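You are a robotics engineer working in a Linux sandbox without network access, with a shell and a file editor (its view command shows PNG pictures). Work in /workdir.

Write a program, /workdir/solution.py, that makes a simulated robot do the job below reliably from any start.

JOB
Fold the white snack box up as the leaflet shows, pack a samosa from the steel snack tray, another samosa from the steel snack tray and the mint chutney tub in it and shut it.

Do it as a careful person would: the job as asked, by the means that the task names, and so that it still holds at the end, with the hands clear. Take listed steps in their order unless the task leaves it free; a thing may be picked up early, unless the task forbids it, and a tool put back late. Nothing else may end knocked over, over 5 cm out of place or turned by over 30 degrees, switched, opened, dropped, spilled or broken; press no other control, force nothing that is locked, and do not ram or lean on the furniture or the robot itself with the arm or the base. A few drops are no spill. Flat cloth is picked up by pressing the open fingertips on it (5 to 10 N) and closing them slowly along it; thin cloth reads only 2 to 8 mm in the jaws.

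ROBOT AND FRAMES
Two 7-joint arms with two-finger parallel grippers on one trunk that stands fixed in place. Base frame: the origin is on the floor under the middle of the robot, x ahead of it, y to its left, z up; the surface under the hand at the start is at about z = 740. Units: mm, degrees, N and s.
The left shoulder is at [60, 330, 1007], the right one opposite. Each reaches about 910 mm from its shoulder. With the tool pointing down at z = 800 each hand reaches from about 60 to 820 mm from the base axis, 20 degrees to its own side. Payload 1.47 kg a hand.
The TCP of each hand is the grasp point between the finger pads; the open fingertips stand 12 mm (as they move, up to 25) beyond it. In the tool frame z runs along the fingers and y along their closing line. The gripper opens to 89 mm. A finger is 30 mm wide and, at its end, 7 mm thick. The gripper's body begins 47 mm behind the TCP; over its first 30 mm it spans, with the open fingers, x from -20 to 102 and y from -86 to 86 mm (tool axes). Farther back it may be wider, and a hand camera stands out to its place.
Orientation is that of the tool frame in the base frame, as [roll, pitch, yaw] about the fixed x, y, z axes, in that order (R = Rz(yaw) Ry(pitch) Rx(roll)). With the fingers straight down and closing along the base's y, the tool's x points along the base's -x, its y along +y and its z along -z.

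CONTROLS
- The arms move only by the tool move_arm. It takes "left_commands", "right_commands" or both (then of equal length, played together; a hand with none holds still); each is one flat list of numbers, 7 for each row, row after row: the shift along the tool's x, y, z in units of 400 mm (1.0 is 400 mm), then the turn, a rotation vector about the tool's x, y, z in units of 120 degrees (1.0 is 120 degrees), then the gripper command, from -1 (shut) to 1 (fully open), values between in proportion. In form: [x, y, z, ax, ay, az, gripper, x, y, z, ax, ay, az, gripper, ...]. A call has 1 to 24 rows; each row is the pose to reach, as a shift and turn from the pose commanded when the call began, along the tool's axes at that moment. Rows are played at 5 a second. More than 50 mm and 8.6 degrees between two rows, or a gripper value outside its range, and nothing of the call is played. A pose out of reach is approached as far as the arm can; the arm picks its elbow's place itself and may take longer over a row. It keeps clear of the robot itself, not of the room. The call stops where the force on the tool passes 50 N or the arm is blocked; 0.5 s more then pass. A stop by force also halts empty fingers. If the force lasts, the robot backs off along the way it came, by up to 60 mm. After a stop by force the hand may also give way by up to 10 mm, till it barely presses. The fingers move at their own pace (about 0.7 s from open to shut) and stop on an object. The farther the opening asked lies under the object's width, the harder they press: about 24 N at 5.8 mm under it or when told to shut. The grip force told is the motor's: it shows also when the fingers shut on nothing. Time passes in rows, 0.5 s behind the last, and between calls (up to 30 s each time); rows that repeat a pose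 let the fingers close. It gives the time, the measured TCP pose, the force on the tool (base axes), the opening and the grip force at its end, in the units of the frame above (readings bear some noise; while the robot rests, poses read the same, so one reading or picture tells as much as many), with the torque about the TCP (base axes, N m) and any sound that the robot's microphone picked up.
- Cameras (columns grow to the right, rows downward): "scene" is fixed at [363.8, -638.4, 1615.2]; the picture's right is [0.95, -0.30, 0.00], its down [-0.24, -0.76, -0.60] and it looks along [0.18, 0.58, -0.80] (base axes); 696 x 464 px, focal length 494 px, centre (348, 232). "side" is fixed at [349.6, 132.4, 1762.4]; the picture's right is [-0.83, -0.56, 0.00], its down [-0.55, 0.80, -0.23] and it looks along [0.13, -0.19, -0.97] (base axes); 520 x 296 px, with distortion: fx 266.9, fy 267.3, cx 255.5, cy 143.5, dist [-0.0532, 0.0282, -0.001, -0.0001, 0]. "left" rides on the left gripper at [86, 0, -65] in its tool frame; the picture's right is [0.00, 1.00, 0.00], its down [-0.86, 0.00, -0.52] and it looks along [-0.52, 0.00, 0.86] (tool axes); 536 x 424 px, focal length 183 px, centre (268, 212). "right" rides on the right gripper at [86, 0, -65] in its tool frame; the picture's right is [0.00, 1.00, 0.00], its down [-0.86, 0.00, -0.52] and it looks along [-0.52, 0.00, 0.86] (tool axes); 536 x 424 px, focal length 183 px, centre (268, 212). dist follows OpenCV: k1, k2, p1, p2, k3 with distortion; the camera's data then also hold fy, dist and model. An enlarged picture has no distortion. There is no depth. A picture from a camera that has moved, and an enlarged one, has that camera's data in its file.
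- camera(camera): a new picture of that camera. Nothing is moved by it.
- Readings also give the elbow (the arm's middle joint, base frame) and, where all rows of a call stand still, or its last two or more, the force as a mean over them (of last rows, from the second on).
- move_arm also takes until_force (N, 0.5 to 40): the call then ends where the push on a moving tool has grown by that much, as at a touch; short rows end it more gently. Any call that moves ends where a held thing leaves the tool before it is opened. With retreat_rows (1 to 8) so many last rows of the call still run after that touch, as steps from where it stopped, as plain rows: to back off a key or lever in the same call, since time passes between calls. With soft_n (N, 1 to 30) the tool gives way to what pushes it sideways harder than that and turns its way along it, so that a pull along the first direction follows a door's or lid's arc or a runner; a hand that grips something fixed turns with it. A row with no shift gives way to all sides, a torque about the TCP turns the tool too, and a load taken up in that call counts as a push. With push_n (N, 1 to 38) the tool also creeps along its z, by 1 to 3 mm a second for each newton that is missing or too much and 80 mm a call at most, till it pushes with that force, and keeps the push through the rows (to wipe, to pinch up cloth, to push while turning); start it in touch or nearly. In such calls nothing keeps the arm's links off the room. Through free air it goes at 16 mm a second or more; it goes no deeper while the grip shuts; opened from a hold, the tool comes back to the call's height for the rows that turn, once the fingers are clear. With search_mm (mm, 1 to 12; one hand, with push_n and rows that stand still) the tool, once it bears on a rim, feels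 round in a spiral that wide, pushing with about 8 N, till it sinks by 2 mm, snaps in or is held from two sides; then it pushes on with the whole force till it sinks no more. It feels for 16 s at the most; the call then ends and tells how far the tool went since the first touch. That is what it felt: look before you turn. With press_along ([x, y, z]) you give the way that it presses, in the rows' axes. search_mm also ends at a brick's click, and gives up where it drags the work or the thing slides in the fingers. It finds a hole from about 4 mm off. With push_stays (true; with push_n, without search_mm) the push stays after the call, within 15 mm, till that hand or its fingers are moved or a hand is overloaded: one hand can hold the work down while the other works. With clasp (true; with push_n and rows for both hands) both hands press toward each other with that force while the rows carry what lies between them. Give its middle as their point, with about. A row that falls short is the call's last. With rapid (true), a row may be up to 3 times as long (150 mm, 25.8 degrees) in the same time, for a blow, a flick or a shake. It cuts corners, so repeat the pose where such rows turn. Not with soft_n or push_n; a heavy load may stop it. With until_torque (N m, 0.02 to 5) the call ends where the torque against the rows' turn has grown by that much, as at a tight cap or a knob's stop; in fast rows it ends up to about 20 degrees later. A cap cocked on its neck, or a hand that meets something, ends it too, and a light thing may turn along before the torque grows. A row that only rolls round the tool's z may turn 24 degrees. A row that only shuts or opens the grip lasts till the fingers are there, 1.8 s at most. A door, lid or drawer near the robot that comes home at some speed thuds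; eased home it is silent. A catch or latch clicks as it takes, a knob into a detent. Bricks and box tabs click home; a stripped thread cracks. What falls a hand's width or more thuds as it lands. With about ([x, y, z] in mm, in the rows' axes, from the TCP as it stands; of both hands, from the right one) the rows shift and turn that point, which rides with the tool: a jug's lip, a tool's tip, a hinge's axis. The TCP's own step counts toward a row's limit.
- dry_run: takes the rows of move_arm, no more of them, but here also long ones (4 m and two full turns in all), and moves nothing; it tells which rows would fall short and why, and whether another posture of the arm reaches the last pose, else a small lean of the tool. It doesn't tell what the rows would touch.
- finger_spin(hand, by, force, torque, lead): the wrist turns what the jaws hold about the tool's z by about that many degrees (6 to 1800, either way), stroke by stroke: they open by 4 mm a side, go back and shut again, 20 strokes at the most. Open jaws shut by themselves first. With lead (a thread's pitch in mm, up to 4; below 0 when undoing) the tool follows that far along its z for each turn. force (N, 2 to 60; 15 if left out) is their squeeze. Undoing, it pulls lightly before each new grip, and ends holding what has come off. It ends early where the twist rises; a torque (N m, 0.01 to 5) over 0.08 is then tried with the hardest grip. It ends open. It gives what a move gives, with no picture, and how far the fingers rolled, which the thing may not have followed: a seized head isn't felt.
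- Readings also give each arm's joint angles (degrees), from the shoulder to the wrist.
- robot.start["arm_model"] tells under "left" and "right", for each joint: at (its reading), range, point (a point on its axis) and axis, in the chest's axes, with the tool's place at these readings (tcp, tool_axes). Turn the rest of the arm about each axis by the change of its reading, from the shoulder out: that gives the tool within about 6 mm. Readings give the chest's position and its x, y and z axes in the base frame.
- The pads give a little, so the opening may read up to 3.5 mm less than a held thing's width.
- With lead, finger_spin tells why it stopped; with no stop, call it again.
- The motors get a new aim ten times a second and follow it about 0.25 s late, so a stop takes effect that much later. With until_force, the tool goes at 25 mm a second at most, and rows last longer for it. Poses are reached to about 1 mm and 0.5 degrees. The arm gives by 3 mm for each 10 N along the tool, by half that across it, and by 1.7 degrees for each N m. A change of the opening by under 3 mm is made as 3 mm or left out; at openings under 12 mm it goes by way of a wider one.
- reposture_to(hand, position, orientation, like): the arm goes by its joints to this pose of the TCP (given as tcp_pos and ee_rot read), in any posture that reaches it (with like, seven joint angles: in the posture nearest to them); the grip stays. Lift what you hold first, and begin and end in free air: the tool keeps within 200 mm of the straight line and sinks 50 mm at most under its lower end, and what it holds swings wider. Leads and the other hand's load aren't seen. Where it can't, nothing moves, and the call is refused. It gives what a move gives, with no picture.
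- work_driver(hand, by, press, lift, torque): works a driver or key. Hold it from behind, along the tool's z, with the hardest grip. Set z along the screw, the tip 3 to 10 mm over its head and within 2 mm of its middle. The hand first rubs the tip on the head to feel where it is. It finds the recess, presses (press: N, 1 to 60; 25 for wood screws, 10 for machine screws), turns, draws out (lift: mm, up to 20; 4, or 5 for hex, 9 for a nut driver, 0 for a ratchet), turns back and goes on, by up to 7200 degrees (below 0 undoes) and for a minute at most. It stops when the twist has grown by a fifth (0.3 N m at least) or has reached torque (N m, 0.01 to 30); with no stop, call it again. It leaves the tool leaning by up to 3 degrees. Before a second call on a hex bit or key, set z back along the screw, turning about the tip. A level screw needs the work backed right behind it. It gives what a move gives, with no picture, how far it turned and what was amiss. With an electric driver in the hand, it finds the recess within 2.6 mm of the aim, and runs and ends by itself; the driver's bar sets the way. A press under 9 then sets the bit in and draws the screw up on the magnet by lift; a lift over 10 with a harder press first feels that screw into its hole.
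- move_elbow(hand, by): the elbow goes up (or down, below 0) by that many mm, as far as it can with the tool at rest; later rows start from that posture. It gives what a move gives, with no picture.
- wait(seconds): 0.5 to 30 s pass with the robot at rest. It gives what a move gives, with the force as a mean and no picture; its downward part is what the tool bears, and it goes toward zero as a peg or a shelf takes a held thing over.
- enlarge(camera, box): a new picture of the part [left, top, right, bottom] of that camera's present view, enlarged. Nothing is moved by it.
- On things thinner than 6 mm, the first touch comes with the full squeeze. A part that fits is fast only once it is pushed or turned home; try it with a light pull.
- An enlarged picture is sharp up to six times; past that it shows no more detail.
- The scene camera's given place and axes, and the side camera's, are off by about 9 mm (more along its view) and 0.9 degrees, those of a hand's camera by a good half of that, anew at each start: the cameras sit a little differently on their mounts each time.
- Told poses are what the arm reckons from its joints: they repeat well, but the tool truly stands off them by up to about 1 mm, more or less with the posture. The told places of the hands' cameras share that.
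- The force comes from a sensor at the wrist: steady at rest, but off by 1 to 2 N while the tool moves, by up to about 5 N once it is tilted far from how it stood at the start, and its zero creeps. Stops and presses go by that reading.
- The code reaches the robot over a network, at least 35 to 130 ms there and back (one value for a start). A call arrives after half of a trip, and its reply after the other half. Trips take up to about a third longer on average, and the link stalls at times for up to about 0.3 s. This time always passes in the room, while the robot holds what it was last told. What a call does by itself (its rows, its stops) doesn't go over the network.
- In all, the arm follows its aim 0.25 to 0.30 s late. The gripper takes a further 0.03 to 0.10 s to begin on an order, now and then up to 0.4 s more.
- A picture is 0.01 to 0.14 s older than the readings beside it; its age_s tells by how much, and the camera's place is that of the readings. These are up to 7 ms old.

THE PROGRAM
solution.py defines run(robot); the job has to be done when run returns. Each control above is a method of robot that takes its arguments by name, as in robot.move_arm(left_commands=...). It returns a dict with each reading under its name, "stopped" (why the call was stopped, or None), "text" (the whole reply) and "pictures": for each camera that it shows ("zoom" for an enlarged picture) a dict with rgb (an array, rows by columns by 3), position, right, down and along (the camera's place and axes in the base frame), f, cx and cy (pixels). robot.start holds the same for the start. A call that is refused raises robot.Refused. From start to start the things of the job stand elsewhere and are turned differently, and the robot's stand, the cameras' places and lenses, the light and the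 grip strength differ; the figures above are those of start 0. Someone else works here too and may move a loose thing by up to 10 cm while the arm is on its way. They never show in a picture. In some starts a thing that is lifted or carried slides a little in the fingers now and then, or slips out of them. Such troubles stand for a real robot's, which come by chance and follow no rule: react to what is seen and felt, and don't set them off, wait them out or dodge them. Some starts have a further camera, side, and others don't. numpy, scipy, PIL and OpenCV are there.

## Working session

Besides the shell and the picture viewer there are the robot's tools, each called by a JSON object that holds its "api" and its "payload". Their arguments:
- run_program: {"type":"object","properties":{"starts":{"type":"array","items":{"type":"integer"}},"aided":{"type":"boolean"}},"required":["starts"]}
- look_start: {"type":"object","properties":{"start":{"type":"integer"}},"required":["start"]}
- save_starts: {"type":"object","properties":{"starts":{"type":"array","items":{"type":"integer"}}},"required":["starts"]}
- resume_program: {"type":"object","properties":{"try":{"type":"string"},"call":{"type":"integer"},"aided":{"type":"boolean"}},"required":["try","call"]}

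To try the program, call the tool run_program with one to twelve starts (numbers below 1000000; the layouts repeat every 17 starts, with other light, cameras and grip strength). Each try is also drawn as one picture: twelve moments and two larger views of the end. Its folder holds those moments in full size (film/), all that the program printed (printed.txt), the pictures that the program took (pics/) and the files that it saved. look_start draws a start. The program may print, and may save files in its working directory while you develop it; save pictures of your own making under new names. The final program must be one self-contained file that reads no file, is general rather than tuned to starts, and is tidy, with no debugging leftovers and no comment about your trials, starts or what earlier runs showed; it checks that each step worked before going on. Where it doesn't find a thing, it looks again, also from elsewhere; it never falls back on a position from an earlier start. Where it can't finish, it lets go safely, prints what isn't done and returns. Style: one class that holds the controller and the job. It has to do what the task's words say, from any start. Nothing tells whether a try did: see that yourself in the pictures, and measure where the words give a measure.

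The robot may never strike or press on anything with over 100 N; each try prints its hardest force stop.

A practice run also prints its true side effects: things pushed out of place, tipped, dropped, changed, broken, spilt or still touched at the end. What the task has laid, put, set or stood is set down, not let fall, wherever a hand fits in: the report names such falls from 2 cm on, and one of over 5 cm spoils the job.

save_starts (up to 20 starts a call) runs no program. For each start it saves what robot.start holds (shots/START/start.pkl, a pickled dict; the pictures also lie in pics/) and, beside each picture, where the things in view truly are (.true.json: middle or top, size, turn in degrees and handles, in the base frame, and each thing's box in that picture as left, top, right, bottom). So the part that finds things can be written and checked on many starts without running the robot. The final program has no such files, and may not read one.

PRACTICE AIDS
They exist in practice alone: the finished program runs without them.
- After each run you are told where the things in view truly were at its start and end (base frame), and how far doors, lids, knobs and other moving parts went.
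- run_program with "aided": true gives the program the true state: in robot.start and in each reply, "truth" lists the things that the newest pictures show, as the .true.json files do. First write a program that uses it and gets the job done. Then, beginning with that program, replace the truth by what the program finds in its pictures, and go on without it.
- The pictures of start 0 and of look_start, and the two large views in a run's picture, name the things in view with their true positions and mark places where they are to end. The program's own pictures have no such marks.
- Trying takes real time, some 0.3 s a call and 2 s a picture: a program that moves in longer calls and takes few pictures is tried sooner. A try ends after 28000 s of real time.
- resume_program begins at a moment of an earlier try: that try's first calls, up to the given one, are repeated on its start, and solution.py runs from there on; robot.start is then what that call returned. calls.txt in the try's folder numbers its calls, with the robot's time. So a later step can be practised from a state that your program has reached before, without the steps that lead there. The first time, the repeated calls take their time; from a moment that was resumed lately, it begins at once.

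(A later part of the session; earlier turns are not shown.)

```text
truly, at the end (base frame, mm): white snack box middle [448.0, -105.0, 741.0], turned -178.0 degrees; samosa middle [408.0, -130.0, 752.0], turned -118.0 degrees; white snack box inside top [448.0, -107.0, 742.0], turned -178.0 degrees; samosa middle [492.0, -116.0, 752.0], turned 2.0 degrees; mint chutney tub middle [447.0, -80.0, 754.0], turned 100.0 degrees; white snack box wall top middle [445.0, -28.0, 797.0], turned to 87.9 degrees (shut 90.0, open 0.0); white snack box lid flap middle [445.0, -34.0, 774.0], turned to 88.1 degrees (shut 90.0, open 0.0); white snack box front wall middle [445.0, -26.0, 769.0], turned to 89.5 degrees (shut 90.0, open 0.0); white snack box inner wall middle [445.0, -31.0, 770.0], turned to 91.4 degrees (shut 90.0, open 0.0); white snack box right front ear middle [378.0, -30.0, 769.0], turned to 89.6 degrees (shut 90.0, open 0.0); white snack box left front ear middle [512.0, -26.0, 769.0], turned to 89.6 degrees (shut 90.0, open 0.0); white snack box lid middle [448.0, -111.0, 798.0], turned to 91.7 degrees (shut 90.0, open 0.0); white snack box right lid wing middle [358.0, -110.0, 776.0], turned to 96.3 degrees (shut 90.0, open 0.0); white snack box left lid wing middle [538.0, -104.0, 776.0], turned to 95.4 degrees (shut 90.0, open 0.0); white snack box right side middle [352.0, -109.0, 769.0], turned to 89.4 degrees (shut 90.0, open 0.0); white snack box left side middle [544.0, -102.0, 769.0], turned to 90.2 degrees (shut 90.0, open 0.0)
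truly, parts that move: white snack box left side turns from 90 (shut) to 0 (open) degrees: 0 at the start, 0 to 154.7 on the way, 90.2 at the end; white snack box left back ear turns from 90 (shut) to 0 (open) degrees: 0 at the start, -46.7 to 154.7 on the way, 89.5 at the end; white snack box left front ear turns from 90 (shut) to 0 (open) degrees: -0 at the start, -46.8 to 153.2 on the way, 89.6 at the end; white snack box back wall turns from 90 (shut) to 0 (open) degrees: 0.1 at the start, 0 to 90.4 on the way, 87.9 at the end; white snack box front wall turns from 90 (shut) to 0 (open) degrees: 0 at the start, -0.1 to 90.6 on the way, 89.5 at the end; white snack box wall top turns from 90 (shut) to 0 (open) degrees: -0.1 at the start, -0.1 to 91.1 on the way, 87.9 at the end; white snack box left lid wing turns from 90 (shut) to 0 (open) degrees: 0 at the start, 0 to 162.9 on the way, 95.4 at the end; white snack box inner wall turns from 90 (shut) to 0 (open) degrees: -0.1 at the start, -0.1 to 136.3 on the way, 91.4 at the end
The box is folded, packed and shut.
END 781.9 || front:90 top:88 inn:91 back:88 lid:92 flap:88 NS:89 NW:96 NBE:90 NFE:90 FS:90 FW:95 FBE:90 FFE:90 @448,-105,182

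start 140: the program ran to its end; ended at 797 s after 371 calls; force stops 0; side effects: none; picture: runs/092_start140/film.png
truly, at the start (base frame, mm): white snack box middle [408.0, -214.0, 741.0], turned -175.0 degrees; samosa middle [552.0, 200.0, 754.0], turned 127.0 degrees; white snack box inside top [408.0, -216.0, 742.0], turned -175.0 degrees; samosa middle [632.0, 175.0, 754.0], turned 77.0 degrees; mint chutney tub middle [472.0, 237.0, 756.0], turned 69.0 degrees; white snack box back wall middle [418.0, -322.0, 741.0], turned to -0.0 degrees (shut 90.0, open 0.0); white snack box left side middle [532.0, -203.0, 741.0], turned to 0.0 degrees (shut 90.0, open 0.0); white snack box left back ear middle [541.0, -309.0, 741.0], turned to 0.0 degrees (shut 90.0, open 0.0); steel snack tray middle [556.0, 205.0, 746.0], turned 69.0 degrees; white snack box front wall middle [398.0, -107.0, 741.0], turned to -0.0 degrees (shut 90.0, open 0.0); white snack box left front ear middle [521.0, -97.0, 741.0], turned to -0.0 degrees (shut 90.0, open 0.0); white snack box right side middle [284.0, -226.0, 741.0], turned to -0.0 degrees (shut 90.0, open 0.0); white snack box right back ear middle [295.0, -332.0, 741.0], turned to 0.0 degrees (shut 90.0, open 0.0); white snack box wall top middle [395.0, -77.0, 741.0], turned to 0.0 degrees (shut 90.0, open 0.0); white snack box lid middle [428.0, -425.0, 741.0], turned to 0.0 degrees (shut 90.0, open 0.0); snack box leaflet middle [717.0, -186.0, 873.0], turned -102.0 degrees
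truly, at the end (base frame, mm): white snack box middle [412.0, -172.0, 741.0], turned -178.0 degrees; samosa middle [370.0, -197.0, 752.0], turned -118.0 degrees; white snack box inside top [412.0, -173.0, 742.0], turned -178.0 degrees; samosa middle [454.0, -182.0, 752.0], turned 1.0 degrees; mint chutney tub middle [410.0, -146.0, 754.0], turned 86.0 degrees; white snack box wall top middle [408.0, -95.0, 797.0], turned to 87.5 degrees (shut 90.0, open 0.0); white snack box lid flap middle [408.0, -101.0, 774.0], turned to 88.0 degrees (shut 90.0, open 0.0); white snack box front wall middle [408.0, -92.0, 769.0], turned to 89.5 degrees (shut 90.0, open 0.0); white snack box inner wall middle [408.0, -97.0, 770.0], turned to 91.8 degrees (shut 90.0, open 0.0); white snack box right front ear middle [342.0, -98.0, 769.0], turned to 89.6 degrees (shut 90.0, open 0.0); white snack box left front ear middle [475.0, -92.0, 769.0], turned to 89.6 degrees (shut 90.0, open 0.0); white snack box lid middle [412.0, -178.0, 797.0], turned to 91.9 degrees (shut 90.0, open 0.0); white snack box right lid wing middle [322.0, -178.0, 775.0], turned to 96.3 degrees (shut 90.0, open 0.0); white snack box left lid wing middle [502.0, -170.0, 775.0], turned to 95.4 degrees (shut 90.0, open 0.0); white snack box right side middle [316.0, -176.0, 769.0], turned to 90.1 degrees (shut 90.0, open 0.0); white snack box left side middle [508.0, -168.0, 769.0], turned to 89.8 degrees (shut 90.0, open 0.0)
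truly, parts that move: white snack box back wall turns from 90 (shut) to 0 (open) degrees: -0 at the start, -0.1 to 90.4 on the way, 87.9 at the end; white snack box left side turns from 90 (shut) to 0 (open) degrees: 0 at the start, 0 to 154.8 on the way, 89.8 at the end; white snack box left back ear turns from 90 (shut) to 0 (open) degrees: 0 at the start, -47.5 to 154.1 on the way, 89.5 at the end; white snack box front wall turns from 90 (shut) to 0 (open) degrees: -0 at the start, -0.1 to 90.6 on the way, 89.5 at the end; white snack box left front ear turns from 90 (shut) to 0 (open) degrees: -0 at the start, -47.6 to 152.1 on the way, 89.6 at the end; white snack box right side turns from 90 (shut) to 0 (open) degrees: -0 at the start, -0 to 154.4 on the way, 90.1 at the end; white snack box right back ear turns from 90 (shut) to 0 (open) degrees: 0 at the start, -47 to 154.2 on the way, 89.5 at the end; white snack box wall top turns from 90 (shut) to 0 (open) degrees: 0 at the start, 0 to 91 on the way, 87.5 at the end
The box is folded, packed and shut.
END 796.8 || front:90 top:88 inn:92 back:88 lid:92 flap:88 NS:90 NW:96 NBE:90 NFE:90 FS:90 FW:95 FBE:90 FFE:90 @412,-172,182

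start 141: the program ran to its end; ended at 620 s after 290 calls; force stops 1, the hardest at 50 N; side effects: none; picture: runs/092_start141/film.png
truly, at the start (base frame, mm): white snack box middle [509.0, -240.0, 741.0], turned -20.0 degrees; samosa middle [543.0, 192.0, 754.0], turned -46.0 degrees; white snack box inside top [509.0, -238.0, 742.0], turned -20.0 degrees; samosa middle [461.0, 208.0, 754.0], turned -96.0 degrees; mint chutney tub middle [627.0, 165.0, 756.0], turned -104.0 degrees; white snack box right side middle [625.0, -282.0, 741.0], turned to -0.0 degrees (shut 90.0, open 0.0); white snack box front wall middle [472.0, -341.0, 741.0], turned to -0.0 degrees (shut 90.0, open 0.0); white snack box back wall middle [545.0, -138.0, 741.0], turned to -0.0 degrees (shut 90.0, open 0.0); white snack box wall top middle [461.0, -369.0, 741.0], turned to 0.0 degrees (shut 90.0, open 0.0); white snack box right front ear middle [588.0, -382.0, 741.0], turned to -0.0 degrees (shut 90.0, open 0.0); white snack box right back ear middle [661.0, -182.0, 741.0], turned to 0.0 degrees (shut 90.0, open 0.0); white snack box left side middle [392.0, -197.0, 741.0], turned to 0.0 degrees (shut 90.0, open 0.0); white snack box inner wall middle [451.0, -397.0, 741.0], turned to 0.0 degrees (shut 90.0, open 0.0); white snack box left front ear middle [356.0, -297.0, 741.0], turned to -0.0 degrees (shut 90.0, open 0.0); white snack box left back ear middle [429.0, -97.0, 741.0], turned to 0.0 degrees (shut 90.0, open 0.0); steel snack tray middle [540.0, 187.0, 746.0], turned -104.0 degrees
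truly, at the end (base frame, mm): white snack box middle [531.0, -109.0, 777.0], turned -169.0 degrees; samosa middle [543.0, 192.0, 754.0], turned -46.0 degrees; white snack box inside top [531.0, -110.0, 777.0], turned -169.0 degrees; samosa middle [461.0, 208.0, 754.0], turned -96.0 degrees; mint chutney tub middle [627.0, 165.0, 756.0], turned -104.0 degrees; white snack box wall top middle [522.0, -66.0, 862.0], turned to 88.3 degrees (shut 90.0, open 0.0); white snack box lid flap middle [590.0, -406.0, 741.0], turned to 1.0 degrees (shut 90.0, open 0.0); white snack box right side middle [439.0, -140.0, 802.0], turned to 89.3 degrees (shut 90.0, open 0.0); white snack box right front ear middle [454.0, -67.0, 837.0], turned to 89.6 degrees (shut 90.0, open 0.0); white snack box inner wall middle [520.0, -56.0, 836.0], turned to 91.0 degrees (shut 90.0, open 0.0); white snack box front wall middle [519.0, -51.0, 838.0], turned to 89.5 degrees (shut 90.0, open 0.0); white snack box right back ear middle [481.0, -203.0, 767.0], turned to 88.7 degrees (shut 90.0, open 0.0); white snack box left front ear middle [585.0, -40.0, 836.0], turned to 89.6 degrees (shut 90.0, open 0.0); white snack box lid middle [571.0, -308.0, 741.0], turned to -0.7 degrees (shut 90.0, open 0.0); white snack box left side middle [627.0, -103.0, 802.0], turned to 90.8 degrees (shut 90.0, open 0.0); white snack box left back ear middle [612.0, -176.0, 766.0], turned to 88.3 degrees (shut 90.0, open 0.0)
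truly, parts that move: white snack box right side turns from 90 (shut) to 0 (open) degrees: -0 at the start, -0 to 153.4 on the way, 89.3 at the end; white snack box front wall turns from 90 (shut) to 0 (open) degrees: -0 at the start, -0.1 to 90.6 on the way, 89.5 at the end; white snack box back wall turns from 90 (shut) to 0 (open) degrees: -0 at the start, -0 to 32.4 on the way, 27.3 at the end; white snack box wall top turns from 90 (shut) to 0 (open) degrees: 0 at the start, 0 to 91.1 on the way, 88.3 at the end; white snack box right front ear turns from 90 (shut) to 0 (open) degrees: -0 at the start, -42.8 to 154.7 on the way, 89.6 at the end; white snack box right back ear turns from 90 (shut) to 0 (open) degrees: 0 at the start, -42.7 to 155.1 on the way, 88.7 at the end; white snack box left side turns from 90 (shut) to 0 (open) degrees: 0 at the start, -0.1 to 154.4 on the way, 90.8 at the end; white snack box inner wall turns from 90 (shut) to 0 (open) degrees: 0 at the start, 0 to 135.5 on the way, 91 at the end
flap: stopped in row 5 (left hand): the force on the tool passed its limit at 50 N (the readings are from after the stop); the commanded pose is now the measured one; trying again
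flap: the left arm fell short of its pose; trying again
Stopped: the left arm fell short of its pose. Not done: flap, far wing, near wing, packing, lid.
END 620.1 || F:27 front:90 top:88 inn:91 flap:1 NS:89 NBE:89 NFE:90 FS:91 FBE:88 FFE:90 @529,-100,551

start 142: the program ran to its end; ended at 738 s after 356 calls; force stops 0; side effects: none; picture: runs/092_start142/film.png
truly, at the start (base frame, mm): white snack box middle [595.0, -82.0, 741.0], turned -174.0 degrees; samosa middle [689.0, 252.0, 754.0], turned -130.0 degrees; white snack box inside top [595.0, -83.0, 742.0], turned -174.0 degrees; samosa middle [748.0, 193.0, 754.0], turned -80.0 degrees; mint chutney tub middle [803.0, 123.0, 756.0], turned -138.0 degrees; white snack box right side middle [472.0, -94.0, 741.0], turned to -0.0 degrees (shut 90.0, open 0.0); white snack box right back ear middle [482.0, -200.0, 741.0], turned to 0.0 degrees (shut 90.0, open 0.0); white snack box right front ear middle [462.0, 12.0, 741.0], turned to -0.0 degrees (shut 90.0, open 0.0); white snack box inner wall middle [579.0, 85.0, 741.0], turned to -0.0 degrees (shut 90.0, open 0.0); white snack box back wall middle [606.0, -189.0, 741.0], turned to -0.0 degrees (shut 90.0, open 0.0); white snack box right lid wing middle [502.0, -308.0, 741.0], turned to 0.0 degrees (shut 90.0, open 0.0); white snack box wall top middle [582.0, 55.0, 741.0], turned to -0.0 degrees (shut 90.0, open 0.0); white snack box front wall middle [585.0, 25.0, 741.0], turned to -0.0 degrees (shut 90.0, open 0.0); white snack box lid middle [616.0, -293.0, 741.0], turned to 0.0 degrees (shut 90.0, open 0.0); roti cloth middle [606.0, 531.0, 753.0], its own corners [[530.0, 536.0, 741.0], [606.0, 578.0, 741.0], [732.0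, 582.0, 741.0], [619.0, 481.0, 741.0]], 30% lying open; steel snack tray middle [743.0, 190.0, 746.0], turned -138.0 degrees
truly, at the end (base frame, mm): white snack box middle [514.0, -92.0, 741.0], turned -173.0 degrees; samosa middle [468.0, -110.0, 752.0], turned 7.0 degrees; white snack box inside top [514.0, -93.0, 742.0], turned -173.0 degrees; samosa middle [569.0, -110.0, 752.0], turned -113.0 degrees; mint chutney tub middle [511.0, -69.0, 754.0], turned -116.0 degrees; white snack box wall top middle [504.0, -15.0, 797.0], turned to 86.5 degrees (shut 90.0, open 0.0); white snack box lid flap middle [505.0, -22.0, 774.0], turned to 88.0 degrees (shut 90.0, open 0.0); white snack box front wall middle [504.0, -13.0, 769.0], turned to 89.5 degrees (shut 90.0, open 0.0); white snack box inner wall middle [505.0, -18.0, 770.0], turned to 92.7 degrees (shut 90.0, open 0.0); white snack box left front ear middle [570.0, -7.0, 768.0], turned to 89.6 degrees (shut 90.0, open 0.0); white snack box right front ear middle [438.0, -24.0, 769.0], turned to 89.6 degrees (shut 90.0, open 0.0); white snack box lid middle [515.0, -98.0, 797.0], turned to 91.8 degrees (shut 90.0, open 0.0); white snack box left lid wing middle [604.0, -82.0, 776.0], turned to 95.0 degrees (shut 90.0, open 0.0); white snack box right lid wing middle [425.0, -105.0, 776.0], turned to 95.9 degrees (shut 90.0, open 0.0); white snack box left side middle [609.0, -80.0, 769.0], turned to 90.5 degrees (shut 90.0, open 0.0); white snack box right side middle [419.0, -104.0, 769.0], turned to 89.8 degrees (shut 90.0, open 0.0)
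truly, parts that move: white snack box right side turns from 90 (shut) to 0 (open) degrees: -0 at the start, -0 to 155.6 on the way, 89.8 at the end; white snack box right back ear turns from 90 (shut) to 0 (open) degrees: 0 at the start, -51.3 to 154.3 on the way, 89.5 at the end; white snack box right front ear turns from 90 (shut) to 0 (open) degrees: -0 at the start, -51.4 to 153.5 on the way, 89.6 at the end; white snack box inner wall turns from 90 (shut) to 0 (open) degrees: -0 at the start, -0 to 137.6 on the way, 92.7 at the end; white snack box back wall turns from 90 (shut) to 0 (open) degrees: -0 at the start, -0.1 to 90.4 on the way, 87.9 at the end; white snack box right lid wing turns from 90 (shut) to 0 (open) degrees: 0 at the start, 0 to 164 on the way, 95.9 at the end; white snack box wall top turns from 90 (shut) to 0 (open) degrees: -0 at the start, -0 to 91.4 on the way, 86.5 at the end; white snack box front wall turns from 90 (shut) to 0 (open) degrees: -0 at the start, -0.1 to 90.6 on the way, 89.5 at the end
The box is folded, packed and shut.
END 737.5 || front:90 top:86 inn:93 back:88 lid:92 flap:88 NS:90 NW:96 NBE:90 NFE:90 FS:90 FW:95 FBE:90 FFE:90 @514,-92,187

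start 145: the program ran to its end; ended at 660 s after 298 calls; force stops 0; side effects: none; picture: runs/092_start145/film.png
truly, at the start (base frame, mm): white snack box middle [550.0, -69.0, 741.0], turned 152.0 degrees; samosa middle [470.0, 167.0, 756.0], turned -78.0 degrees; white snack box inside top [549.0, -70.0, 742.0], turned 152.0 degrees; samosa middle [553.0, 178.0, 756.0], turned -28.0 degrees; mint chutney tub middle [642.0, 178.0, 757.0], turned -86.0 degrees; white snack box right back ear middle [391.0, -105.0, 741.0], turned to 0.0 degrees (shut 90.0, open 0.0); white snack box back wall middle [499.0, -164.0, 741.0], turned to -0.0 degrees (shut 90.0, open 0.0); white snack box right side middle [440.0, -11.0, 741.0], turned to 0.1 degrees (shut 90.0, open 0.0); white snack box right lid wing middle [348.0, -205.0, 741.0], turned to 0.0 degrees (shut 90.0, open 0.0); white snack box lid middle [450.0, -256.0, 741.0], turned to 0.0 degrees (shut 90.0, open 0.0); white snack box right front ear middle [491.0, 83.0, 741.0], turned to 0.0 degrees (shut 90.0, open 0.0); white snack box front wall middle [601.0, 26.0, 741.0], turned to -0.1 degrees (shut 90.0, open 0.0); white snack box left back ear middle [609.0, -221.0, 741.0], turned to -0.0 degrees (shut 90.0, open 0.0); white snack box left side middle [659.0, -127.0, 741.0], turned to -0.0 degrees (shut 90.0, open 0.0); white snack box wall top middle [615.0, 53.0, 741.0], turned to -0.0 degrees (shut 90.0, open 0.0); white snack box left lid wing middle [550.0, -313.0, 741.0], turned to -0.0 degrees (shut 90.0, open 0.0)
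truly, at the end (base frame, mm): white snack box middle [484.0, -132.0, 777.0], turned -168.0 degrees; samosa middle [472.0, 166.0, 754.0], turned -78.0 degrees; white snack box inside top [484.0, -133.0, 777.0], turned -168.0 degrees; samosa middle [555.0, 177.0, 754.0], turned -28.0 degrees; mint chutney tub middle [643.0, 178.0, 756.0], turned -86.0 degrees; white snack box wall top middle [475.0, -89.0, 862.0], turned to 86.3 degrees (shut 90.0, open 0.0); white snack box inner wall middle [472.0, -79.0, 836.0], turned to 93.0 degrees (shut 90.0, open 0.0); white snack box front wall middle [471.0, -74.0, 838.0], turned to 89.5 degrees (shut 90.0, open 0.0); white snack box right front ear middle [406.0, -91.0, 837.0], turned to 89.6 degrees (shut 90.0, open 0.0); white snack box left front ear middle [537.0, -62.0, 836.0], turned to 89.6 degrees (shut 90.0, open 0.0); white snack box right side middle [393.0, -165.0, 802.0], turned to 89.4 degrees (shut 90.0, open 0.0); white snack box left side middle [580.0, -124.0, 802.0], turned to 90.8 degrees (shut 90.0, open 0.0); white snack box right back ear middle [436.0, -226.0, 767.0], turned to 89.2 degrees (shut 90.0, open 0.0); white snack box left back ear middle [566.0, -198.0, 766.0], turned to 88.3 degrees (shut 90.0, open 0.0); white snack box back wall middle [505.0, -229.0, 741.0], turned to 27.3 degrees (shut 90.0, open 0.0); white snack box lid flap middle [544.0, -406.0, 765.0], turned to 86.0 degrees (shut 90.0, open 0.0)
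truly, parts that move: white snack box right back ear turns from 90 (shut) to 0 (open) degrees: 0 at the start, -52.2 to 155.9 on the way, 89.2 at the end; white snack box back wall turns from 90 (shut) to 0 (open) degrees: -0 at the start, -0 to 89.1 on the way, 27.3 at the end; white snack box right side turns from 90 (shut) to 0 (open) degrees: 0.1 at the start, 0 to 155.8 on the way, 89.4 at the end; white snack box right lid wing turns from 90 (shut) to 0 (open) degrees: 0 at the start, 0 to 163.1 on the way, 95.5 at the end; white snack box lid turns from 90 (shut) to 0 (open) degrees: 0 at the start, -1.7 to 13.5 on the way, -0.9 at the end; white snack box right front ear turns from 90 (shut) to 0 (open) degrees: 0 at the start, -52.3 to 154.4 on the way, 89.6 at the end; white snack box front wall turns from 90 (shut) to 0 (open) degrees: -0.1 at the start, -0.1 to 90.6 on the way, 89.5 at the end; white snack box left back ear turns from 90 (shut) to 0 (open) degrees: -0 at the start, -43.1 to 154.8 on the way, 88.3 at the end
packing: the left arm fell short of its pose; trying again
Stopped: the left arm fell short of its pose. Not done: packing, lid.
END 660.0 || F:27 front:90 top:86 inn:93 flap:86 NS:89 NW:96 NBE:89 NFE:90 FS:91 FW:95 FBE:88 FFE:90 @482,-124,192

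start 146: the program ran to its end; ended at 765 s after 365 calls; force stops 0; side effects: none; picture: runs/092_start146/film.png
truly, at the start (base frame, mm): white snack box middle [452.0, -56.0, 741.0], turned 152.0 degrees; samosa middle [493.0, 303.0, 754.0], turned -126.0 degrees; white snack box inside top [451.0, -57.0, 742.0], turned 152.0 degrees; samosa middle [556.0, 248.0, 754.0], turned -76.0 degrees; mint chutney tub middle [616.0, 183.0, 756.0], turned -134.0 degrees; steel snack tray middle [551.0, 245.0, 746.0], turned -134.0 degrees; white snack box right side middle [343.0, 3.0, 741.0], turned to -0.0 degrees (shut 90.0, open 0.0); white snack box right back ear middle [292.0, -90.0, 741.0], turned to 0.0 degrees (shut 90.0, open 0.0); white snack box right front ear middle [394.0, 97.0, 741.0], turned to -0.0 degrees (shut 90.0, open 0.0); white snack box back wall middle [400.0, -150.0, 741.0], turned to -0.0 degrees (shut 90.0, open 0.0); white snack box front wall middle [503.0, 39.0, 741.0], turned to -0.0 degrees (shut 90.0, open 0.0); white snack box wall top middle [518.0, 66.0, 741.0], turned to 0.0 degrees (shut 90.0, open 0.0); white snack box inner wall middle [532.0, 92.0, 741.0], turned to 0.0 degrees (shut 90.0, open 0.0); roti cloth middle [506.0, 581.0, 753.0], its own corners [[430.0, 586.0, 741.0], [506.0, 628.0, 741.0], [632.0, 632.0, 741.0], [519.0, 531.0, 741.0]], 30% lying open; white snack box left side middle [561.0, -115.0, 741.0], turned to -0.0 degrees (shut 90.0, open 0.0); white snack box left back ear middle [510.0, -208.0, 741.0], turned to 0.0 degrees (shut 90.0, open 0.0)
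truly, at the end (base frame, mm): white snack box middle [424.0, -61.0, 741.0], turned -179.0 degrees; samosa middle [379.0, -76.0, 752.0], turned 1.0 degrees; white snack box inside top [424.0, -63.0, 742.0], turned -179.0 degrees; samosa middle [475.0, -85.0, 752.0], turned -119.0 degrees; mint chutney tub middle [423.0, -38.0, 754.0], turned -118.0 degrees; white snack box wall top middle [423.0, 16.0, 797.0], turned to 88.7 degrees (shut 90.0, open 0.0); white snack box lid flap middle [423.0, 10.0, 773.0], turned to 87.7 degrees (shut 90.0, open 0.0); white snack box front wall middle [423.0, 19.0, 769.0], turned to 89.5 degrees (shut 90.0, open 0.0); white snack box inner wall middle [423.0, 13.0, 770.0], turned to 90.6 degrees (shut 90.0, open 0.0); white snack box right front ear middle [356.0, 15.0, 769.0], turned to 89.6 degrees (shut 90.0, open 0.0); white snack box left front ear middle [490.0, 17.0, 769.0], turned to 89.6 degrees (shut 90.0, open 0.0); white snack box lid middle [425.0, -67.0, 797.0], turned to 92.2 degrees (shut 90.0, open 0.0); white snack box right lid wing middle [334.0, -65.0, 775.0], turned to 95.8 degrees (shut 90.0, open 0.0); white snack box left lid wing middle [514.0, -61.0, 775.0], turned to 96.7 degrees (shut 90.0, open 0.0); white snack box right side middle [328.0, -63.0, 769.0], turned to 89.9 degrees (shut 90.0, open 0.0); white snack box left side middle [520.0, -59.0, 769.0], turned to 90.0 degrees (shut 90.0, open 0.0)
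truly, parts that move: white snack box right side turns from 90 (shut) to 0 (open) degrees: -0 at the start, -0 to 154.6 on the way, 89.9 at the end; white snack box right back ear turns from 90 (shut) to 0 (open) degrees: 0 at the start, -47.2 to 153.4 on the way, 89.5 at the end; white snack box right front ear turns from 90 (shut) to 0 (open) degrees: -0 at the start, -47.2 to 155 on the way, 89.6 at the end; white snack box back wall turns from 90 (shut) to 0 (open) degrees: -0 at the start, -0.1 to 90.4 on the way, 87.9 at the end; white snack box front wall turns from 90 (shut) to 0 (open) degrees: -0 at the start, -0.1 to 90.6 on the way, 89.5 at the end; white snack box wall top turns from 90 (shut) to 0 (open) degrees: 0 at the start, 0 to 92.3 on the way, 88.7 at the end; white snack box inner wall turns from 90 (shut) to 0 (open) degrees: 0 at the start, 0 to 140.3 on the way, 90.6 at the end; white snack box left side turns from 90 (shut) to 0 (open) degrees: -0 at the start, -0 to 152.3 on the way, 90 at the end
The box is folded, packed and shut.
END 765.3 || front:90 top:89 inn:91 back:88 lid:92 flap:88 NS:90 NW:96 NBE:90 NFE:90 FS:90 FW:97 FBE:90 FFE:90 @424,-61,181

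start 147: the program ran to its end; ended at 864 s after 409 calls; force stops 0; side effects: none; picture: runs/092_start147/film.png
truly, at the start (base frame, mm): white snack box middle [422.0, -239.0, 741.0], turned -151.0 degrees; samosa middle [312.0, 59.0, 754.0], turned -81.0 degrees; white snack box inside top [423.0, -240.0, 742.0], turned -151.0 degrees; samosa middle [396.0, 64.0, 754.0], turned -31.0 degrees; mint chutney tub middle [484.0, 59.0, 756.0], turned -89.0 degrees; steel snack tray middle [394.0, 59.0, 746.0], turned -89.0 degrees; white snack box back wall middle [474.0, -333.0, 741.0], turned to -0.0 degrees (shut 90.0, open 0.0); white snack box right side middle [313.0, -298.0, 741.0], turned to -0.0 degrees (shut 90.0, open 0.0); white snack box right back ear middle [365.0, -392.0, 741.0], turned to 0.0 degrees (shut 90.0, open 0.0); white snack box left side middle [531.0, -179.0, 741.0], turned to 0.0 degrees (shut 90.0, open 0.0); white snack box front wall middle [370.0, -144.0, 741.0], turned to -0.0 degrees (shut 90.0, open 0.0); white snack box left back ear middle [582.0, -273.0, 741.0], turned to 0.0 degrees (shut 90.0, open 0.0); white snack box wall top middle [356.0, -118.0, 741.0], turned to -0.0 degrees (shut 90.0, open 0.0); white snack box right front ear middle [262.0, -205.0, 741.0], turned to -0.0 degrees (shut 90.0, open 0.0); white snack box lid middle [524.0, -424.0, 741.0], turned to 0.0 degrees (shut 90.0, open 0.0); white snack box left front ear middle [479.0, -86.0, 741.0], turned to -0.0 degrees (shut 90.0, open 0.0)
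truly, at the end (base frame, mm): white snack box middle [428.0, -171.0, 741.0], turned 178.0 degrees; samosa middle [377.0, -185.0, 752.0], turned -2.0 degrees; white snack box inside top [428.0, -173.0, 742.0], turned 178.0 degrees; samosa middle [478.0, -199.0, 752.0], turned -122.0 degrees; mint chutney tub middle [428.0, -147.0, 754.0], turned -61.0 degrees; white snack box wall top middle [430.0, -94.0, 797.0], turned to 87.7 degrees (shut 90.0, open 0.0); white snack box lid flap middle [430.0, -100.0, 773.0], turned to 87.7 degrees (shut 90.0, open 0.0); white snack box front wall middle [431.0, -92.0, 769.0], turned to 89.5 degrees (shut 90.0, open 0.0); white snack box inner wall middle [430.0, -97.0, 770.0], turned to 91.6 degrees (shut 90.0, open 0.0); white snack box right front ear middle [364.0, -92.0, 769.0], turned to 89.6 degrees (shut 90.0, open 0.0); white snack box left front ear middle [497.0, -96.0, 769.0], turned to 89.6 degrees (shut 90.0, open 0.0); white snack box lid middle [428.0, -177.0, 797.0], turned to 92.2 degrees (shut 90.0, open 0.0); steel snack tray middle [394.0, 58.0, 746.0], turned -89.0 degrees; white snack box right lid wing middle [337.0, -170.0, 775.0], turned to 94.9 degrees (shut 90.0, open 0.0); white snack box left lid wing middle [518.0, -176.0, 775.0], turned to 95.4 degrees (shut 90.0, open 0.0); white snack box right side middle [332.0, -168.0, 769.0], turned to 89.8 degrees (shut 90.0, open 0.0)
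truly, parts that move: white snack box back wall turns from 90 (shut) to 0 (open) degrees: -0 at the start, -0.1 to 90.4 on the way, 87.9 at the end; white snack box right side turns from 90 (shut) to 0 (open) degrees: -0 at the start, -0 to 153.7 on the way, 89.8 at the end; white snack box right back ear turns from 90 (shut) to 0 (open) degrees: 0 at the start, -43.7 to 154.3 on the way, 89.5 at the end; white snack box left side turns from 90 (shut) to 0 (open) degrees: 0 at the start, 0 to 155.4 on the way, 89.4 at the end; white snack box front wall turns from 90 (shut) to 0 (open) degrees: -0 at the start, -0.1 to 90.6 on the way, 89.5 at the end; white snack box left back ear turns from 90 (shut) to 0 (open) degrees: 0 at the start, -50.1 to 153.4 on the way, 89.5 at the end; white snack box wall top turns from 90 (shut) to 0 (open) degrees: -0 at the start, -0 to 92 on the way, 87.7 at the end; white snack box right front ear turns from 90 (shut) to 0 (open) degrees: -0 at the start, -43.8 to 154.1 on the way, 89.6 at the end
The box is folded, packed and shut.
END 863.7 || front:90 top:88 inn:92 back:88 lid:92 flap:88 NS:90 NW:95 NBE:90 NFE:90 FS:89 FW:95 FBE:90 FFE:90 @428,-171,178

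start 150: the program ran to its end; ended at 766 s after 360 calls; force stops 0; side effects: none; picture: runs/092_start150/film.png
truly, at the start (base frame, mm): white snack box middle [480.0, -107.0, 741.0], turned 143.0 degrees; samosa middle [617.0, 245.0, 754.0], turned -50.0 degrees; white snack box inside top [479.0, -108.0, 742.0], turned 143.0 degrees; samosa middle [535.0, 267.0, 754.0], turned -100.0 degrees; mint chutney tub middle [699.0, 213.0, 756.0], turned -108.0 degrees; steel snack tray middle [613.0, 241.0, 746.0], turned -108.0 degrees; white snack box right back ear middle [317.0, -117.0, 741.0], turned to 0.0 degrees (shut 90.0, open 0.0); white snack box back wall middle [415.0, -192.0, 741.0], turned to -0.0 degrees (shut 90.0, open 0.0); white snack box right side middle [381.0, -32.0, 741.0], turned to 0.0 degrees (shut 90.0, open 0.0); white snack box right lid wing middle [258.0, -209.0, 741.0], turned to 0.0 degrees (shut 90.0, open 0.0); roti cloth middle [556.0, 581.0, 753.0], its own corners [[480.0, 586.0, 741.0], [556.0, 628.0, 741.0], [682.0, 632.0, 741.0], [569.0, 531.0, 741.0]], 30% lying open; white snack box lid middle [352.0, -275.0, 741.0], turned to -0.0 degrees (shut 90.0, open 0.0); white snack box right front ear middle [446.0, 53.0, 741.0], turned to -0.0 degrees (shut 90.0, open 0.0); white snack box front wall middle [545.0, -21.0, 741.0], turned to -0.0 degrees (shut 90.0, open 0.0); white snack box left back ear middle [514.0, -266.0, 741.0], turned to 0.0 degrees (shut 90.0, open 0.0); white snack box left side middle [579.0, -182.0, 741.0], turned to -0.0 degrees (shut 90.0, open 0.0)
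truly, at the end (base frame, mm): white snack box middle [470.0, -107.0, 741.0], turned 177.0 degrees; samosa middle [423.0, -118.0, 752.0], turned -2.0 degrees; white snack box inside top [470.0, -108.0, 742.0], turned 177.0 degrees; samosa middle [521.0, -134.0, 752.0], turned -123.0 degrees; mint chutney tub middle [470.0, -83.0, 754.0], turned -96.0 degrees; white snack box wall top middle [474.0, -30.0, 797.0], turned to 87.7 degrees (shut 90.0, open 0.0); white snack box front wall middle [474.0, -28.0, 769.0], turned to 89.5 degrees (shut 90.0, open 0.0); white snack box inner wall middle [474.0, -33.0, 770.0], turned to 91.5 degrees (shut 90.0, open 0.0); white snack box lid flap middle [474.0, -36.0, 770.0], turned to 86.7 degrees (shut 90.0, open 0.0); white snack box right front ear middle [408.0, -27.0, 769.0], turned to 89.6 degrees (shut 90.0, open 0.0); white snack box left front ear middle [541.0, -33.0, 769.0], turned to 89.6 degrees (shut 90.0, open 0.0); white snack box lid middle [470.0, -113.0, 795.0], turned to 93.2 degrees (shut 90.0, open 0.0); white snack box right lid wing middle [380.0, -105.0, 774.0], turned to 96.0 degrees (shut 90.0, open 0.0); white snack box right side middle [375.0, -103.0, 769.0], turned to 90.4 degrees (shut 90.0, open 0.0); white snack box left lid wing middle [561.0, -114.0, 774.0], turned to 94.8 degrees (shut 90.0, open 0.0); white snack box left side middle [566.0, -112.0, 769.0], turned to 89.7 degrees (shut 90.0, open 0.0)
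truly, parts that move: white snack box right back ear turns from 90 (shut) to 0 (open) degrees: 0 at the start, -45.4 to 153.6 on the way, 89.5 at the end; white snack box back wall turns from 90 (shut) to 0 (open) degrees: -0 at the start, -0 to 90.4 on the way, 87.9 at the end; white snack box right side turns from 90 (shut) to 0 (open) degrees: 0 at the start, 0 to 154.2 on the way, 90.4 at the end; white snack box right lid wing turns from 90 (shut) to 0 (open) degrees: 0 at the start, 0 to 164.5 on the way, 96 at the end; white snack box lid turns from 90 (shut) to 0 (open) degrees: -0 at the start, -1.6 to 93.2 on the way, 93.2 at the end; white snack box right front ear turns from 90 (shut) to 0 (open) degrees: -0 at the start, -45.5 to 152.4 on the way, 89.6 at the end; white snack box front wall turns from 90 (shut) to 0 (open) degrees: -0 at the start, -0.1 to 90.6 on the way, 89.5 at the end; white snack box left back ear turns from 90 (shut) to 0 (open) degrees: 0 at the start, -43.9 to 153.2 on the way, 89.5 at the end
The box is folded, packed and shut.
END 766.4 || front:90 top:88 inn:92 back:88 lid:93 flap:87 NS:90 NW:96 NBE:90 NFE:90 FS:90 FW:95 FBE:90 FFE:90 @470,-107,177

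start 151: the program ran to its end; ended at 760 s after 363 calls; force stops 0; side effects: none; picture: runs/092_start151/film.png
truly, at the start (base frame, mm): white snack box middle [555.0, -158.0, 741.0], turned 159.0 degrees; samosa middle [765.0, 139.0, 754.0], turned 52.0 degrees; white snack box inside top [554.0, -159.0, 742.0], turned 159.0 degrees; samosa middle [703.0, 196.0, 754.0], turned 102.0 degrees; mint chutney tub middle [647.0, 264.0, 756.0], turned 44.0 degrees; white snack box right side middle [439.0, -114.0, 741.0], turned to 0.0 degrees (shut 90.0, open 0.0); white snack box right front ear middle [477.0, -15.0, 741.0], turned to -0.0 degrees (shut 90.0, open 0.0); white snack box right back ear middle [401.0, -214.0, 741.0], turned to 0.0 degrees (shut 90.0, open 0.0); steel snack tray middle [709.0, 199.0, 746.0], turned 44.0 degrees; white snack box front wall middle [593.0, -58.0, 741.0], turned to -0.0 degrees (shut 90.0, open 0.0); white snack box back wall middle [517.0, -259.0, 741.0], turned to -0.0 degrees (shut 90.0, open 0.0); roti cloth middle [606.0, 531.0, 753.0], its own corners [[530.0, 536.0, 741.0], [606.0, 578.0, 741.0], [732.0, 582.0, 741.0], [619.0, 480.0, 741.0]], 30% lying open; white snack box wall top middle [604.0, -29.0, 741.0], turned to -0.0 degrees (shut 90.0, open 0.0); white snack box inner wall middle [614.0, -1.0, 741.0], turned to -0.0 degrees (shut 90.0, open 0.0); white snack box right lid wing middle [371.0, -319.0, 741.0], turned to 0.0 degrees (shut 90.0, open 0.0); white snack box lid middle [480.0, -356.0, 741.0], turned to 0.0 degrees (shut 90.0, open 0.0)
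truly, at the end (base frame, mm): white snack box middle [509.0, -90.0, 741.0], turned -173.0 degrees; samosa middle [458.0, -122.0, 752.0], turned 126.0 degrees; samosa middle [550.0, -113.0, 752.0], turned 126.0 degrees; mint chutney tub middle [505.0, -67.0, 754.0], turned 65.0 degrees; white snack box wall top middle [500.0, -13.0, 797.0], turned to 87.8 degrees (shut 90.0, open 0.0); white snack box lid flap middle [500.0, -20.0, 773.0], turned to 87.8 degrees (shut 90.0, open 0.0); white snack box front wall middle [499.0, -11.0, 769.0], turned to 89.5 degrees (shut 90.0, open 0.0); white snack box inner wall middle [500.0, -16.0, 770.0], turned to 91.5 degrees (shut 90.0, open 0.0); white snack box left front ear middle [566.0, -6.0, 769.0], turned to 89.6 degrees (shut 90.0, open 0.0); white snack box lid middle [509.0, -96.0, 797.0], turned to 92.1 degrees (shut 90.0, open 0.0); white snack box left lid wing middle [599.0, -81.0, 775.0], turned to 95.6 degrees (shut 90.0, open 0.0); white snack box left side middle [604.0, -79.0, 769.0], turned to 89.9 degrees (shut 90.0, open 0.0); white snack box right side middle [414.0, -102.0, 769.0], turned to 90.3 degrees (shut 90.0, open 0.0); white snack box back wall middle [518.0, -171.0, 769.0], turned to 87.9 degrees (shut 90.0, open 0.0); white snack box left back ear middle [584.0, -159.0, 769.0], turned to 89.5 degrees (shut 90.0, open 0.0); steel snack tray middle [709.0, 199.0, 746.0], turned 44.0 degrees
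truly, parts that move: white snack box right side turns from 90 (shut) to 0 (open) degrees: 0 at the start, 0 to 155 on the way, 90.3 at the end; white snack box right front ear turns from 90 (shut) to 0 (open) degrees: -0 at the start, -49.2 to 153.6 on the way, 89.6 at the end; white snack box right back ear turns from 90 (shut) to 0 (open) degrees: 0 at the start, -49.1 to 155.2 on the way, 89.5 at the end; white snack box front wall turns from 90 (shut) to 0 (open) degrees: -0 at the start, -0.1 to 90.6 on the way, 89.5 at the end; white snack box back wall turns from 90 (shut) to 0 (open) degrees: -0 at the start, -0 to 90.4 on the way, 87.9 at the end; white snack box wall top turns from 90 (shut) to 0 (open) degrees: -0 at the start, -0 to 91.2 on the way, 87.8 at the end; white snack box inner wall turns from 90 (shut) to 0 (open) degrees: -0 at the start, -0 to 139.2 on the way, 91.5 at the end; white snack box right lid wing turns from 90 (shut) to 0 (open) degrees: 0 at the start, 0 to 163.4 on the way, 95.6 at the end
The box is folded, packed and shut.
END 759.7 || front:90 top:88 inn:92 back:88 lid:92 flap:88 NS:90 NW:96 NBE:90 NFE:90 FS:90 FW:96 FBE:90 FFE:90 @509,-90,187

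start 112: the program ran to its end; ended at 730 s after 352 calls; force stops 0; side effects: none; picture: runs/092_start112/film.png
truly, at the start (base frame, mm): white snack box middle [452.0, -56.0, 741.0], turned 152.0 degrees; samosa middle [493.0, 303.0, 754.0], turned -126.0 degrees; white snack box inside top [451.0, -57.0, 742.0], turned 152.0 degrees; samosa middle [556.0, 248.0, 754.0], turned -76.0 degrees; mint chutney tub middle [616.0, 183.0, 756.0], turned -134.0 degrees; white snack box front wall middle [503.0, 39.0, 741.0], turned to -0.0 degrees (shut 90.0, open 0.0); white snack box back wall middle [400.0, -151.0, 741.0], turned to -0.0 degrees (shut 90.0, open 0.0); white snack box left side middle [561.0, -115.0, 741.0], turned to -0.0 degrees (shut 90.0, open 0.0); white snack box right side middle [343.0, 3.0, 741.0], turned to -0.0 degrees (shut 90.0, open 0.0); white snack box wall top middle [518.0, 66.0, 741.0], turned to 0.0 degrees (shut 90.0, open 0.0); white snack box left front ear middle [611.0, -21.0, 741.0], turned to -0.0 degrees (shut 90.0, open 0.0); white snack box left back ear middle [510.0, -209.0, 741.0], turned to 0.0 degrees (shut 90.0, open 0.0); white snack box inner wall middle [532.0, 92.0, 741.0], turned to 0.0 degrees (shut 90.0, open 0.0); white snack box right front ear middle [394.0, 97.0, 741.0], turned to -0.0 degrees (shut 90.0, open 0.0); white snack box right back ear middle [292.0, -91.0, 741.0], turned to 0.0 degrees (shut 90.0, open 0.0); steel snack tray middle [551.0, 245.0, 746.0], turned -134.0 degrees
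truly, at the end (base frame, mm): white snack box middle [439.0, -60.0, 741.0], turned 179.0 degrees; samosa middle [392.0, -73.0, 752.0], turned -1.0 degrees; white snack box inside top [439.0, -61.0, 742.0], turned 179.0 degrees; mint chutney tub middle [441.0, -34.0, 754.0], turned -120.0 degrees; white snack box wall top middle [441.0, 18.0, 797.0], turned to 88.2 degrees (shut 90.0, open 0.0); white snack box front wall middle [441.0, 20.0, 769.0], turned to 89.5 degrees (shut 90.0, open 0.0); white snack box lid flap middle [440.0, 12.0, 771.0], turned to 87.1 degrees (shut 90.0, open 0.0); white snack box inner wall middle [441.0, 15.0, 770.0], turned to 91.1 degrees (shut 90.0, open 0.0); white snack box right front ear middle [374.0, 19.0, 769.0], turned to 89.6 degrees (shut 90.0, open 0.0); white snack box left front ear middle [507.0, 17.0, 769.0], turned to 89.6 degrees (shut 90.0, open 0.0); white snack box lid middle [439.0, -65.0, 796.0], turned to 92.9 degrees (shut 90.0, open 0.0); white snack box right lid wing middle [349.0, -60.0, 774.0], turned to 95.4 degrees (shut 90.0, open 0.0); white snack box left lid wing middle [530.0, -63.0, 774.0], turned to 95.6 degrees (shut 90.0, open 0.0); white snack box right side middle [343.0, -58.0, 769.0], turned to 89.6 degrees (shut 90.0, open 0.0); white snack box left side middle [535.0, -61.0, 769.0], turned to 90.2 degrees (shut 90.0, open 0.0); white snack box back wall middle [438.0, -140.0, 769.0], turned to 87.9 degrees (shut 90.0, open 0.0)
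truly, parts that move: white snack box front wall turns from 90 (shut) to 0 (open) degrees: -0 at the start, -0.1 to 90.6 on the way, 89.5 at the end; white snack box back wall turns from 90 (shut) to 0 (open) degrees: -0 at the start, -0 to 90.4 on the way, 87.9 at the end; white snack box left side turns from 90 (shut) to 0 (open) degrees: -0 at the start, -0 to 154.3 on the way, 90.2 at the end; white snack box right side turns from 90 (shut) to 0 (open) degrees: -0 at the start, -0 to 154.9 on the way, 89.6 at the end; white snack box wall top turns from 90 (shut) to 0 (open) degrees: 0 at the start, 0 to 91.5 on the way, 88.2 at the end; white snack box left front ear turns from 90 (shut) to 0 (open) degrees: -0 at the start, -45.4 to 153.6 on the way, 89.6 at the end; white snack box left back ear turns from 90 (shut) to 0 (open) degrees: 0 at the start, -45.3 to 154.1 on the way, 89.5 at the end; white snack box inner wall turns from 90 (shut) to 0 (open) degrees: 0 at the start, 0 to 140.6 on the way, 91.1 at the end
The box is folded, packed and shut.
END 729.5 || front:90 top:88 inn:91 back:88 lid:93 flap:87 NS:90 NW:95 NBE:90 NFE:90 FS:90 FW:96 FBE:90 FFE:90 @439,-60,179
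```

```bash
cd /workdir; for s in 136 145; do echo == $s; grep -B3 -A12 -m1 set_upright runs/092_start$s/trace.txt | sed 's/||.*@/@/' | cut -c1-330; done; echo == 141; n=$(grep -n -m1 'passed its limit' runs/092_start141/trace.txt | cut -d: -f1); sed -n "$((n-8)),$((n+14))p" runs/092_start141/trace.txt | sed 's/||.*@/@/' | cut -c1-330
```

```text
== 136
271 0s fold>inspect>photograph camera
272 579s get_ready>release>rise>settle move_arm | l [  0.4 160.2  66. ] F[-0.6  0.3  0. ] w45.4/0 j[-26. 143.] @463,-147,195 STOP stopped in row 3 (left hand): the held thing left the tool; the commanded pose is now the measured one
273 581s get_ready>release>rise>settle move_arm | l [ -0.6 166.1 102.3] F[-0.6  0.1 -0.2] w45.4/0 j[-27. 143.] @463,-147,195
274 582s get_ready>set_upright>park>hover>settle move_arm | r [ -0.2 340.1 178.1] F[-0.2 -0.1  0.3] w89.0/0 j[-4. 57.] @463,-147,195
275 585s get_ready>set_upright>travel move_arm | l [  0.5  70.3 137.1] F[-0.7  0.7  0. ] w45.4/0 j[-30. 151.] @463,-147,195 !! left hand out of reach, approached as far as the arm can: row 5 (row 5: the arm is stretched; short by 11.0 mm and 3.0 degrees)
276 586s withdraw move_arm | l [  0.6  70.2 138.9] F[-0.5  0.5 -0.1] w45.4/0 j[-28. 152.] @463,-147,195
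277 587s withdraw>rise>settle move_arm | l [  1.4  68.3 148.4] F[-0.8  0.9  0.3] w45.4/0 j[-26. 152.] @463,-147,195 !! left hand out of reach, approached as far as the arm can: row 1 (row 1: the arm is stretched; short by 19.0 mm and 0.0 degrees)
278 589s withdraw move_arm | l [  2.3  66.7 159.8] F[-0.9  0.6 -0.2] w45.4/0 j[-22. 153.] | r [ -0.6 339.1 216.2] F[-0.4  0.4  0.2] w89.0/0 j[-4. 57.] @463,-147,195 !! left hand out of reach, approached as far as the arm can: row 1 (row 1: the arm is stretched; short by 25.0 mm and 0.0 degrees)
279 590s withdraw move_arm | l [  2.4  66.5 162.6] F[-0.4  0.6 -0.3] w45.4/0 j[-22. 154.] @463,-147,195
280 591s withdraw>rise>settle move_arm | l [  3.9  65.4 166.2] F[-0.6  0.7  0. ] w45.4/0 j[-20. 153.] @463,-147,195
281 592s withdraw move_arm | r [ -0.7 338.9 219.2] F[-0.3  0.2  0.4] w89.0/0 j[-4. 57.] @463,-147,195
282 593s withdraw>rise>settle move_arm | r [ -0.7 338.9 219. ] F[-0.3  0.2  0.4] w89.0/0 j[-4. 57.] @463,-147,195
== 145
287 0s fold>inspect>photograph camera
288 645s get_ready>release>rise>settle move_arm | l [  3.4 158.2  65.2] F[-0.1  0.1  0.2] w45.2/0 j[-25. 136.] @482,-124,192 STOP stopped in row 3 (left hand): the held thing left the tool; the commanded pose is now the measured one
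289 646s get_ready>release>rise>settle move_arm | l [  1.  164.9 102. ] F[-0.3  0.2 -0.4] w45.2/0 j[-26. 137.] @482,-124,192
290 648s get_ready>set_upright>park>hover>settle move_arm | r [ -0.1 340.  176.9] F[ 0.5  0.1 -0.3] w88.7/0 j[-4. 62.] @482,-124,192
291 651s get_ready>set_upright>travel move_arm | l [  2.4  29.1 137.3] F[-0.1  0.4  0.1] w45.2/0 j[-17. 150.] @482,-124,192 !! left hand out of reach, approached as far as the arm can: row 7 (row 7: the arm is stretched; short by 22.0 mm and 7.0 degrees)
292 653s withdraw move_arm | l [  1.6  27.8 140.6] F[0.4 0.6 0.4] w45.2/0 j[-17. 150.] @482,-124,192
293 654s withdraw>rise>settle move_arm | l [  1.7  28.  141.7] F[0.3 0.3 0.4] w45.2/0 j[-17. 150.] @482,-124,192 !! left hand out of reach, approached as far as the arm can: row 1 (row 1: the arm is stretched; short by 26.0 mm and 0.0 degrees)
294 655s withdraw move_arm | l [  2.7  26.9 151. ] F[-0.1  0.2  0. ] w45.2/0 j[-17. 150.] | r [  0.  340.2 214.5] F[ 1.1  0.1 -0.4] w88.4/0 j[-5. 62.] @482,-124,192 !! left hand out of reach, approached as far as the arm can: row 1 (row 1: the arm is stretched; short by 29.0 mm and 0.0 degrees)
295 656s withdraw move_arm | l [  2.8  26.3 153.8] F[ 0.3 -0.1  0.1] w45.2/0 j[-16. 150.] @482,-124,192
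296 658s withdraw>rise>settle move_arm | l [  3.7  24.7 167. ] F[ 0.4  0.4 -0.3] w45.2/0 j[-14. 150.] @482,-124,192
297 659s withdraw move_arm | r [ -0.4 339.9 218.2] F[ 0.7  0.4 -0.2] w88.7/0 j[-5. 62.] @482,-124,192
298 660s withdraw>rise>settle move_arm | r [ -0.4 339.9 218.1] F[ 0.7  0.3 -0.2] w88.7/0 j[-5. 62.] @482,-124,192
== 141
261 577s raise_back>park>hover>settle move_arm | r [  0.  339.5 178.8] F[-0.  -0.2 -0.5] w88.3/0 j[-10.  65.] @528,-99,551
262 581s raise_back>inspect>hover>settle move_arm | l [ -0.   20.3 177.5] F[ 0.5 -0.5  0.2] w88.8/0 j[-27. 136.] @528,-99,551
263 0s raise_back>inspect>photograph camera
264 583s get_ready>park>hover>settle move_arm | r [  0.1 340.3 176.8] F[-0.1 -0.1 -0.3] w88.3/0 j[-11.  66.] @528,-99,551
265 585s get_ready>inspect>hover>settle move_arm | l [ 23.6  82.  177.8] F[ 0.3 -0.7 -0.2] w88.8/0 j[-24. 142.] @528,-99,551
266 0s get_ready>inspect>photograph camera
267 587s get_ready>travel move_arm | l [ -0.3 166.6  67.3] F[0.3 0.3 0.5] w46.1/0 j[-16. 134.] @528,-99,551
268 590s get_ready move_arm | l [  0.  166.7  10. ] F[ 0.7 -0.5 -0.1] w46.1/0 j[-15. 132.] @528,-99,551
269 592s get_ready>press move_arm | l [ -2.  169.5   7.3] F[ 1.  -0.3  2.1] w46.1/0 j[-15. 132.] @529,-100,551 STOP stopped in row 5 (left hand): the force on the tool passed its limit at 50 N (the readings are from after the stop); the commanded pose is now the measured one
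270 592s withdraw move_arm | r [  0.8 339.  181. ] F[-0.3 -0.3 -0.4] w88.3/0 j[-11.  66.] @529,-100,551
271 594s withdraw>rise>settle move_arm | r [  0.9 339.  180.8] F[-0.3 -0.4 -0.4] w88.3/0 j[-11.  66.] @529,-100,551
272 595s withdraw>park>hover>settle move_arm | r [ -0.2 340.2 177.4] F[-0.2 -0.6 -0.4] w88.3/0 j[-11.  66.] @529,-100,551
273 596s withdraw move_arm | l [ -1.5 169.    8.8] F[ 0.5 -0.3  0.3] w46.1/0 j[-15. 132.] @529,-100,551
274 598s withdraw>rise>settle move_arm | l [ -1.9 169.5 167.8] F[ 0.5 -0.2  0.5] w46.1/0 j[-17. 138.] @529,-100,551
275 600s get_ready>park>hover>settle move_arm | r [ -0.2 340.2 177.5] F[-0.1 -0.6 -0.3] w88.3/0 j[-11.  66.] @529,-100,551
276 602s get_ready>inspect>hover>settle move_arm | l [ 24.   81.2 178.3] F[ 0.5 -0.3  0.1] w88.8/0 j[-22. 143.] @529,-100,551
277 0s get_ready>inspect>photograph camera
278 605s get_ready>inspect>hover>settle move_arm | l [ 41.3  90.5 223.5] F[ 0.6 -0.4 -0.2] w88.8/0 j[-19. 146.] @529,-100,551 !! left hand out of reach, approached as far as the arm can: row 3 (row 3: the arm is stretched; short by 8.0 mm and 0.0 degrees)
279 606s withdraw move_arm | l [ 42.   89.3 225.7] F[ 0.6 -0.6 -0.1] w88.8/0 j[-18. 146.] @529,-100,551
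280 607s withdraw>rise>settle move_arm | l [ 42.   89.3 225.7] F[ 0.4 -0.4 -0.1] w88.8/0 j[-18. 146.] @529,-100,551
281 608s withdraw move_arm | r [  0.2 340.  181.1] F[-0.2 -0.3 -0.3] w88.3/0 j[-11.  66.] @529,-100,551
282 609s withdraw>rise>settle move_arm | r [  0.2 340.  180.9] F[-0.2 -0.3 -0.4] w88.3/0 j[-11.  66.] @529,-100,551
283 611s get_ready>park>hover>settle move_arm | r [ -0.4 340.3 177.6] F[-0.1 -0.3 -0.3] w88.3/0 j[-11.  65.] @529,-100,551
```

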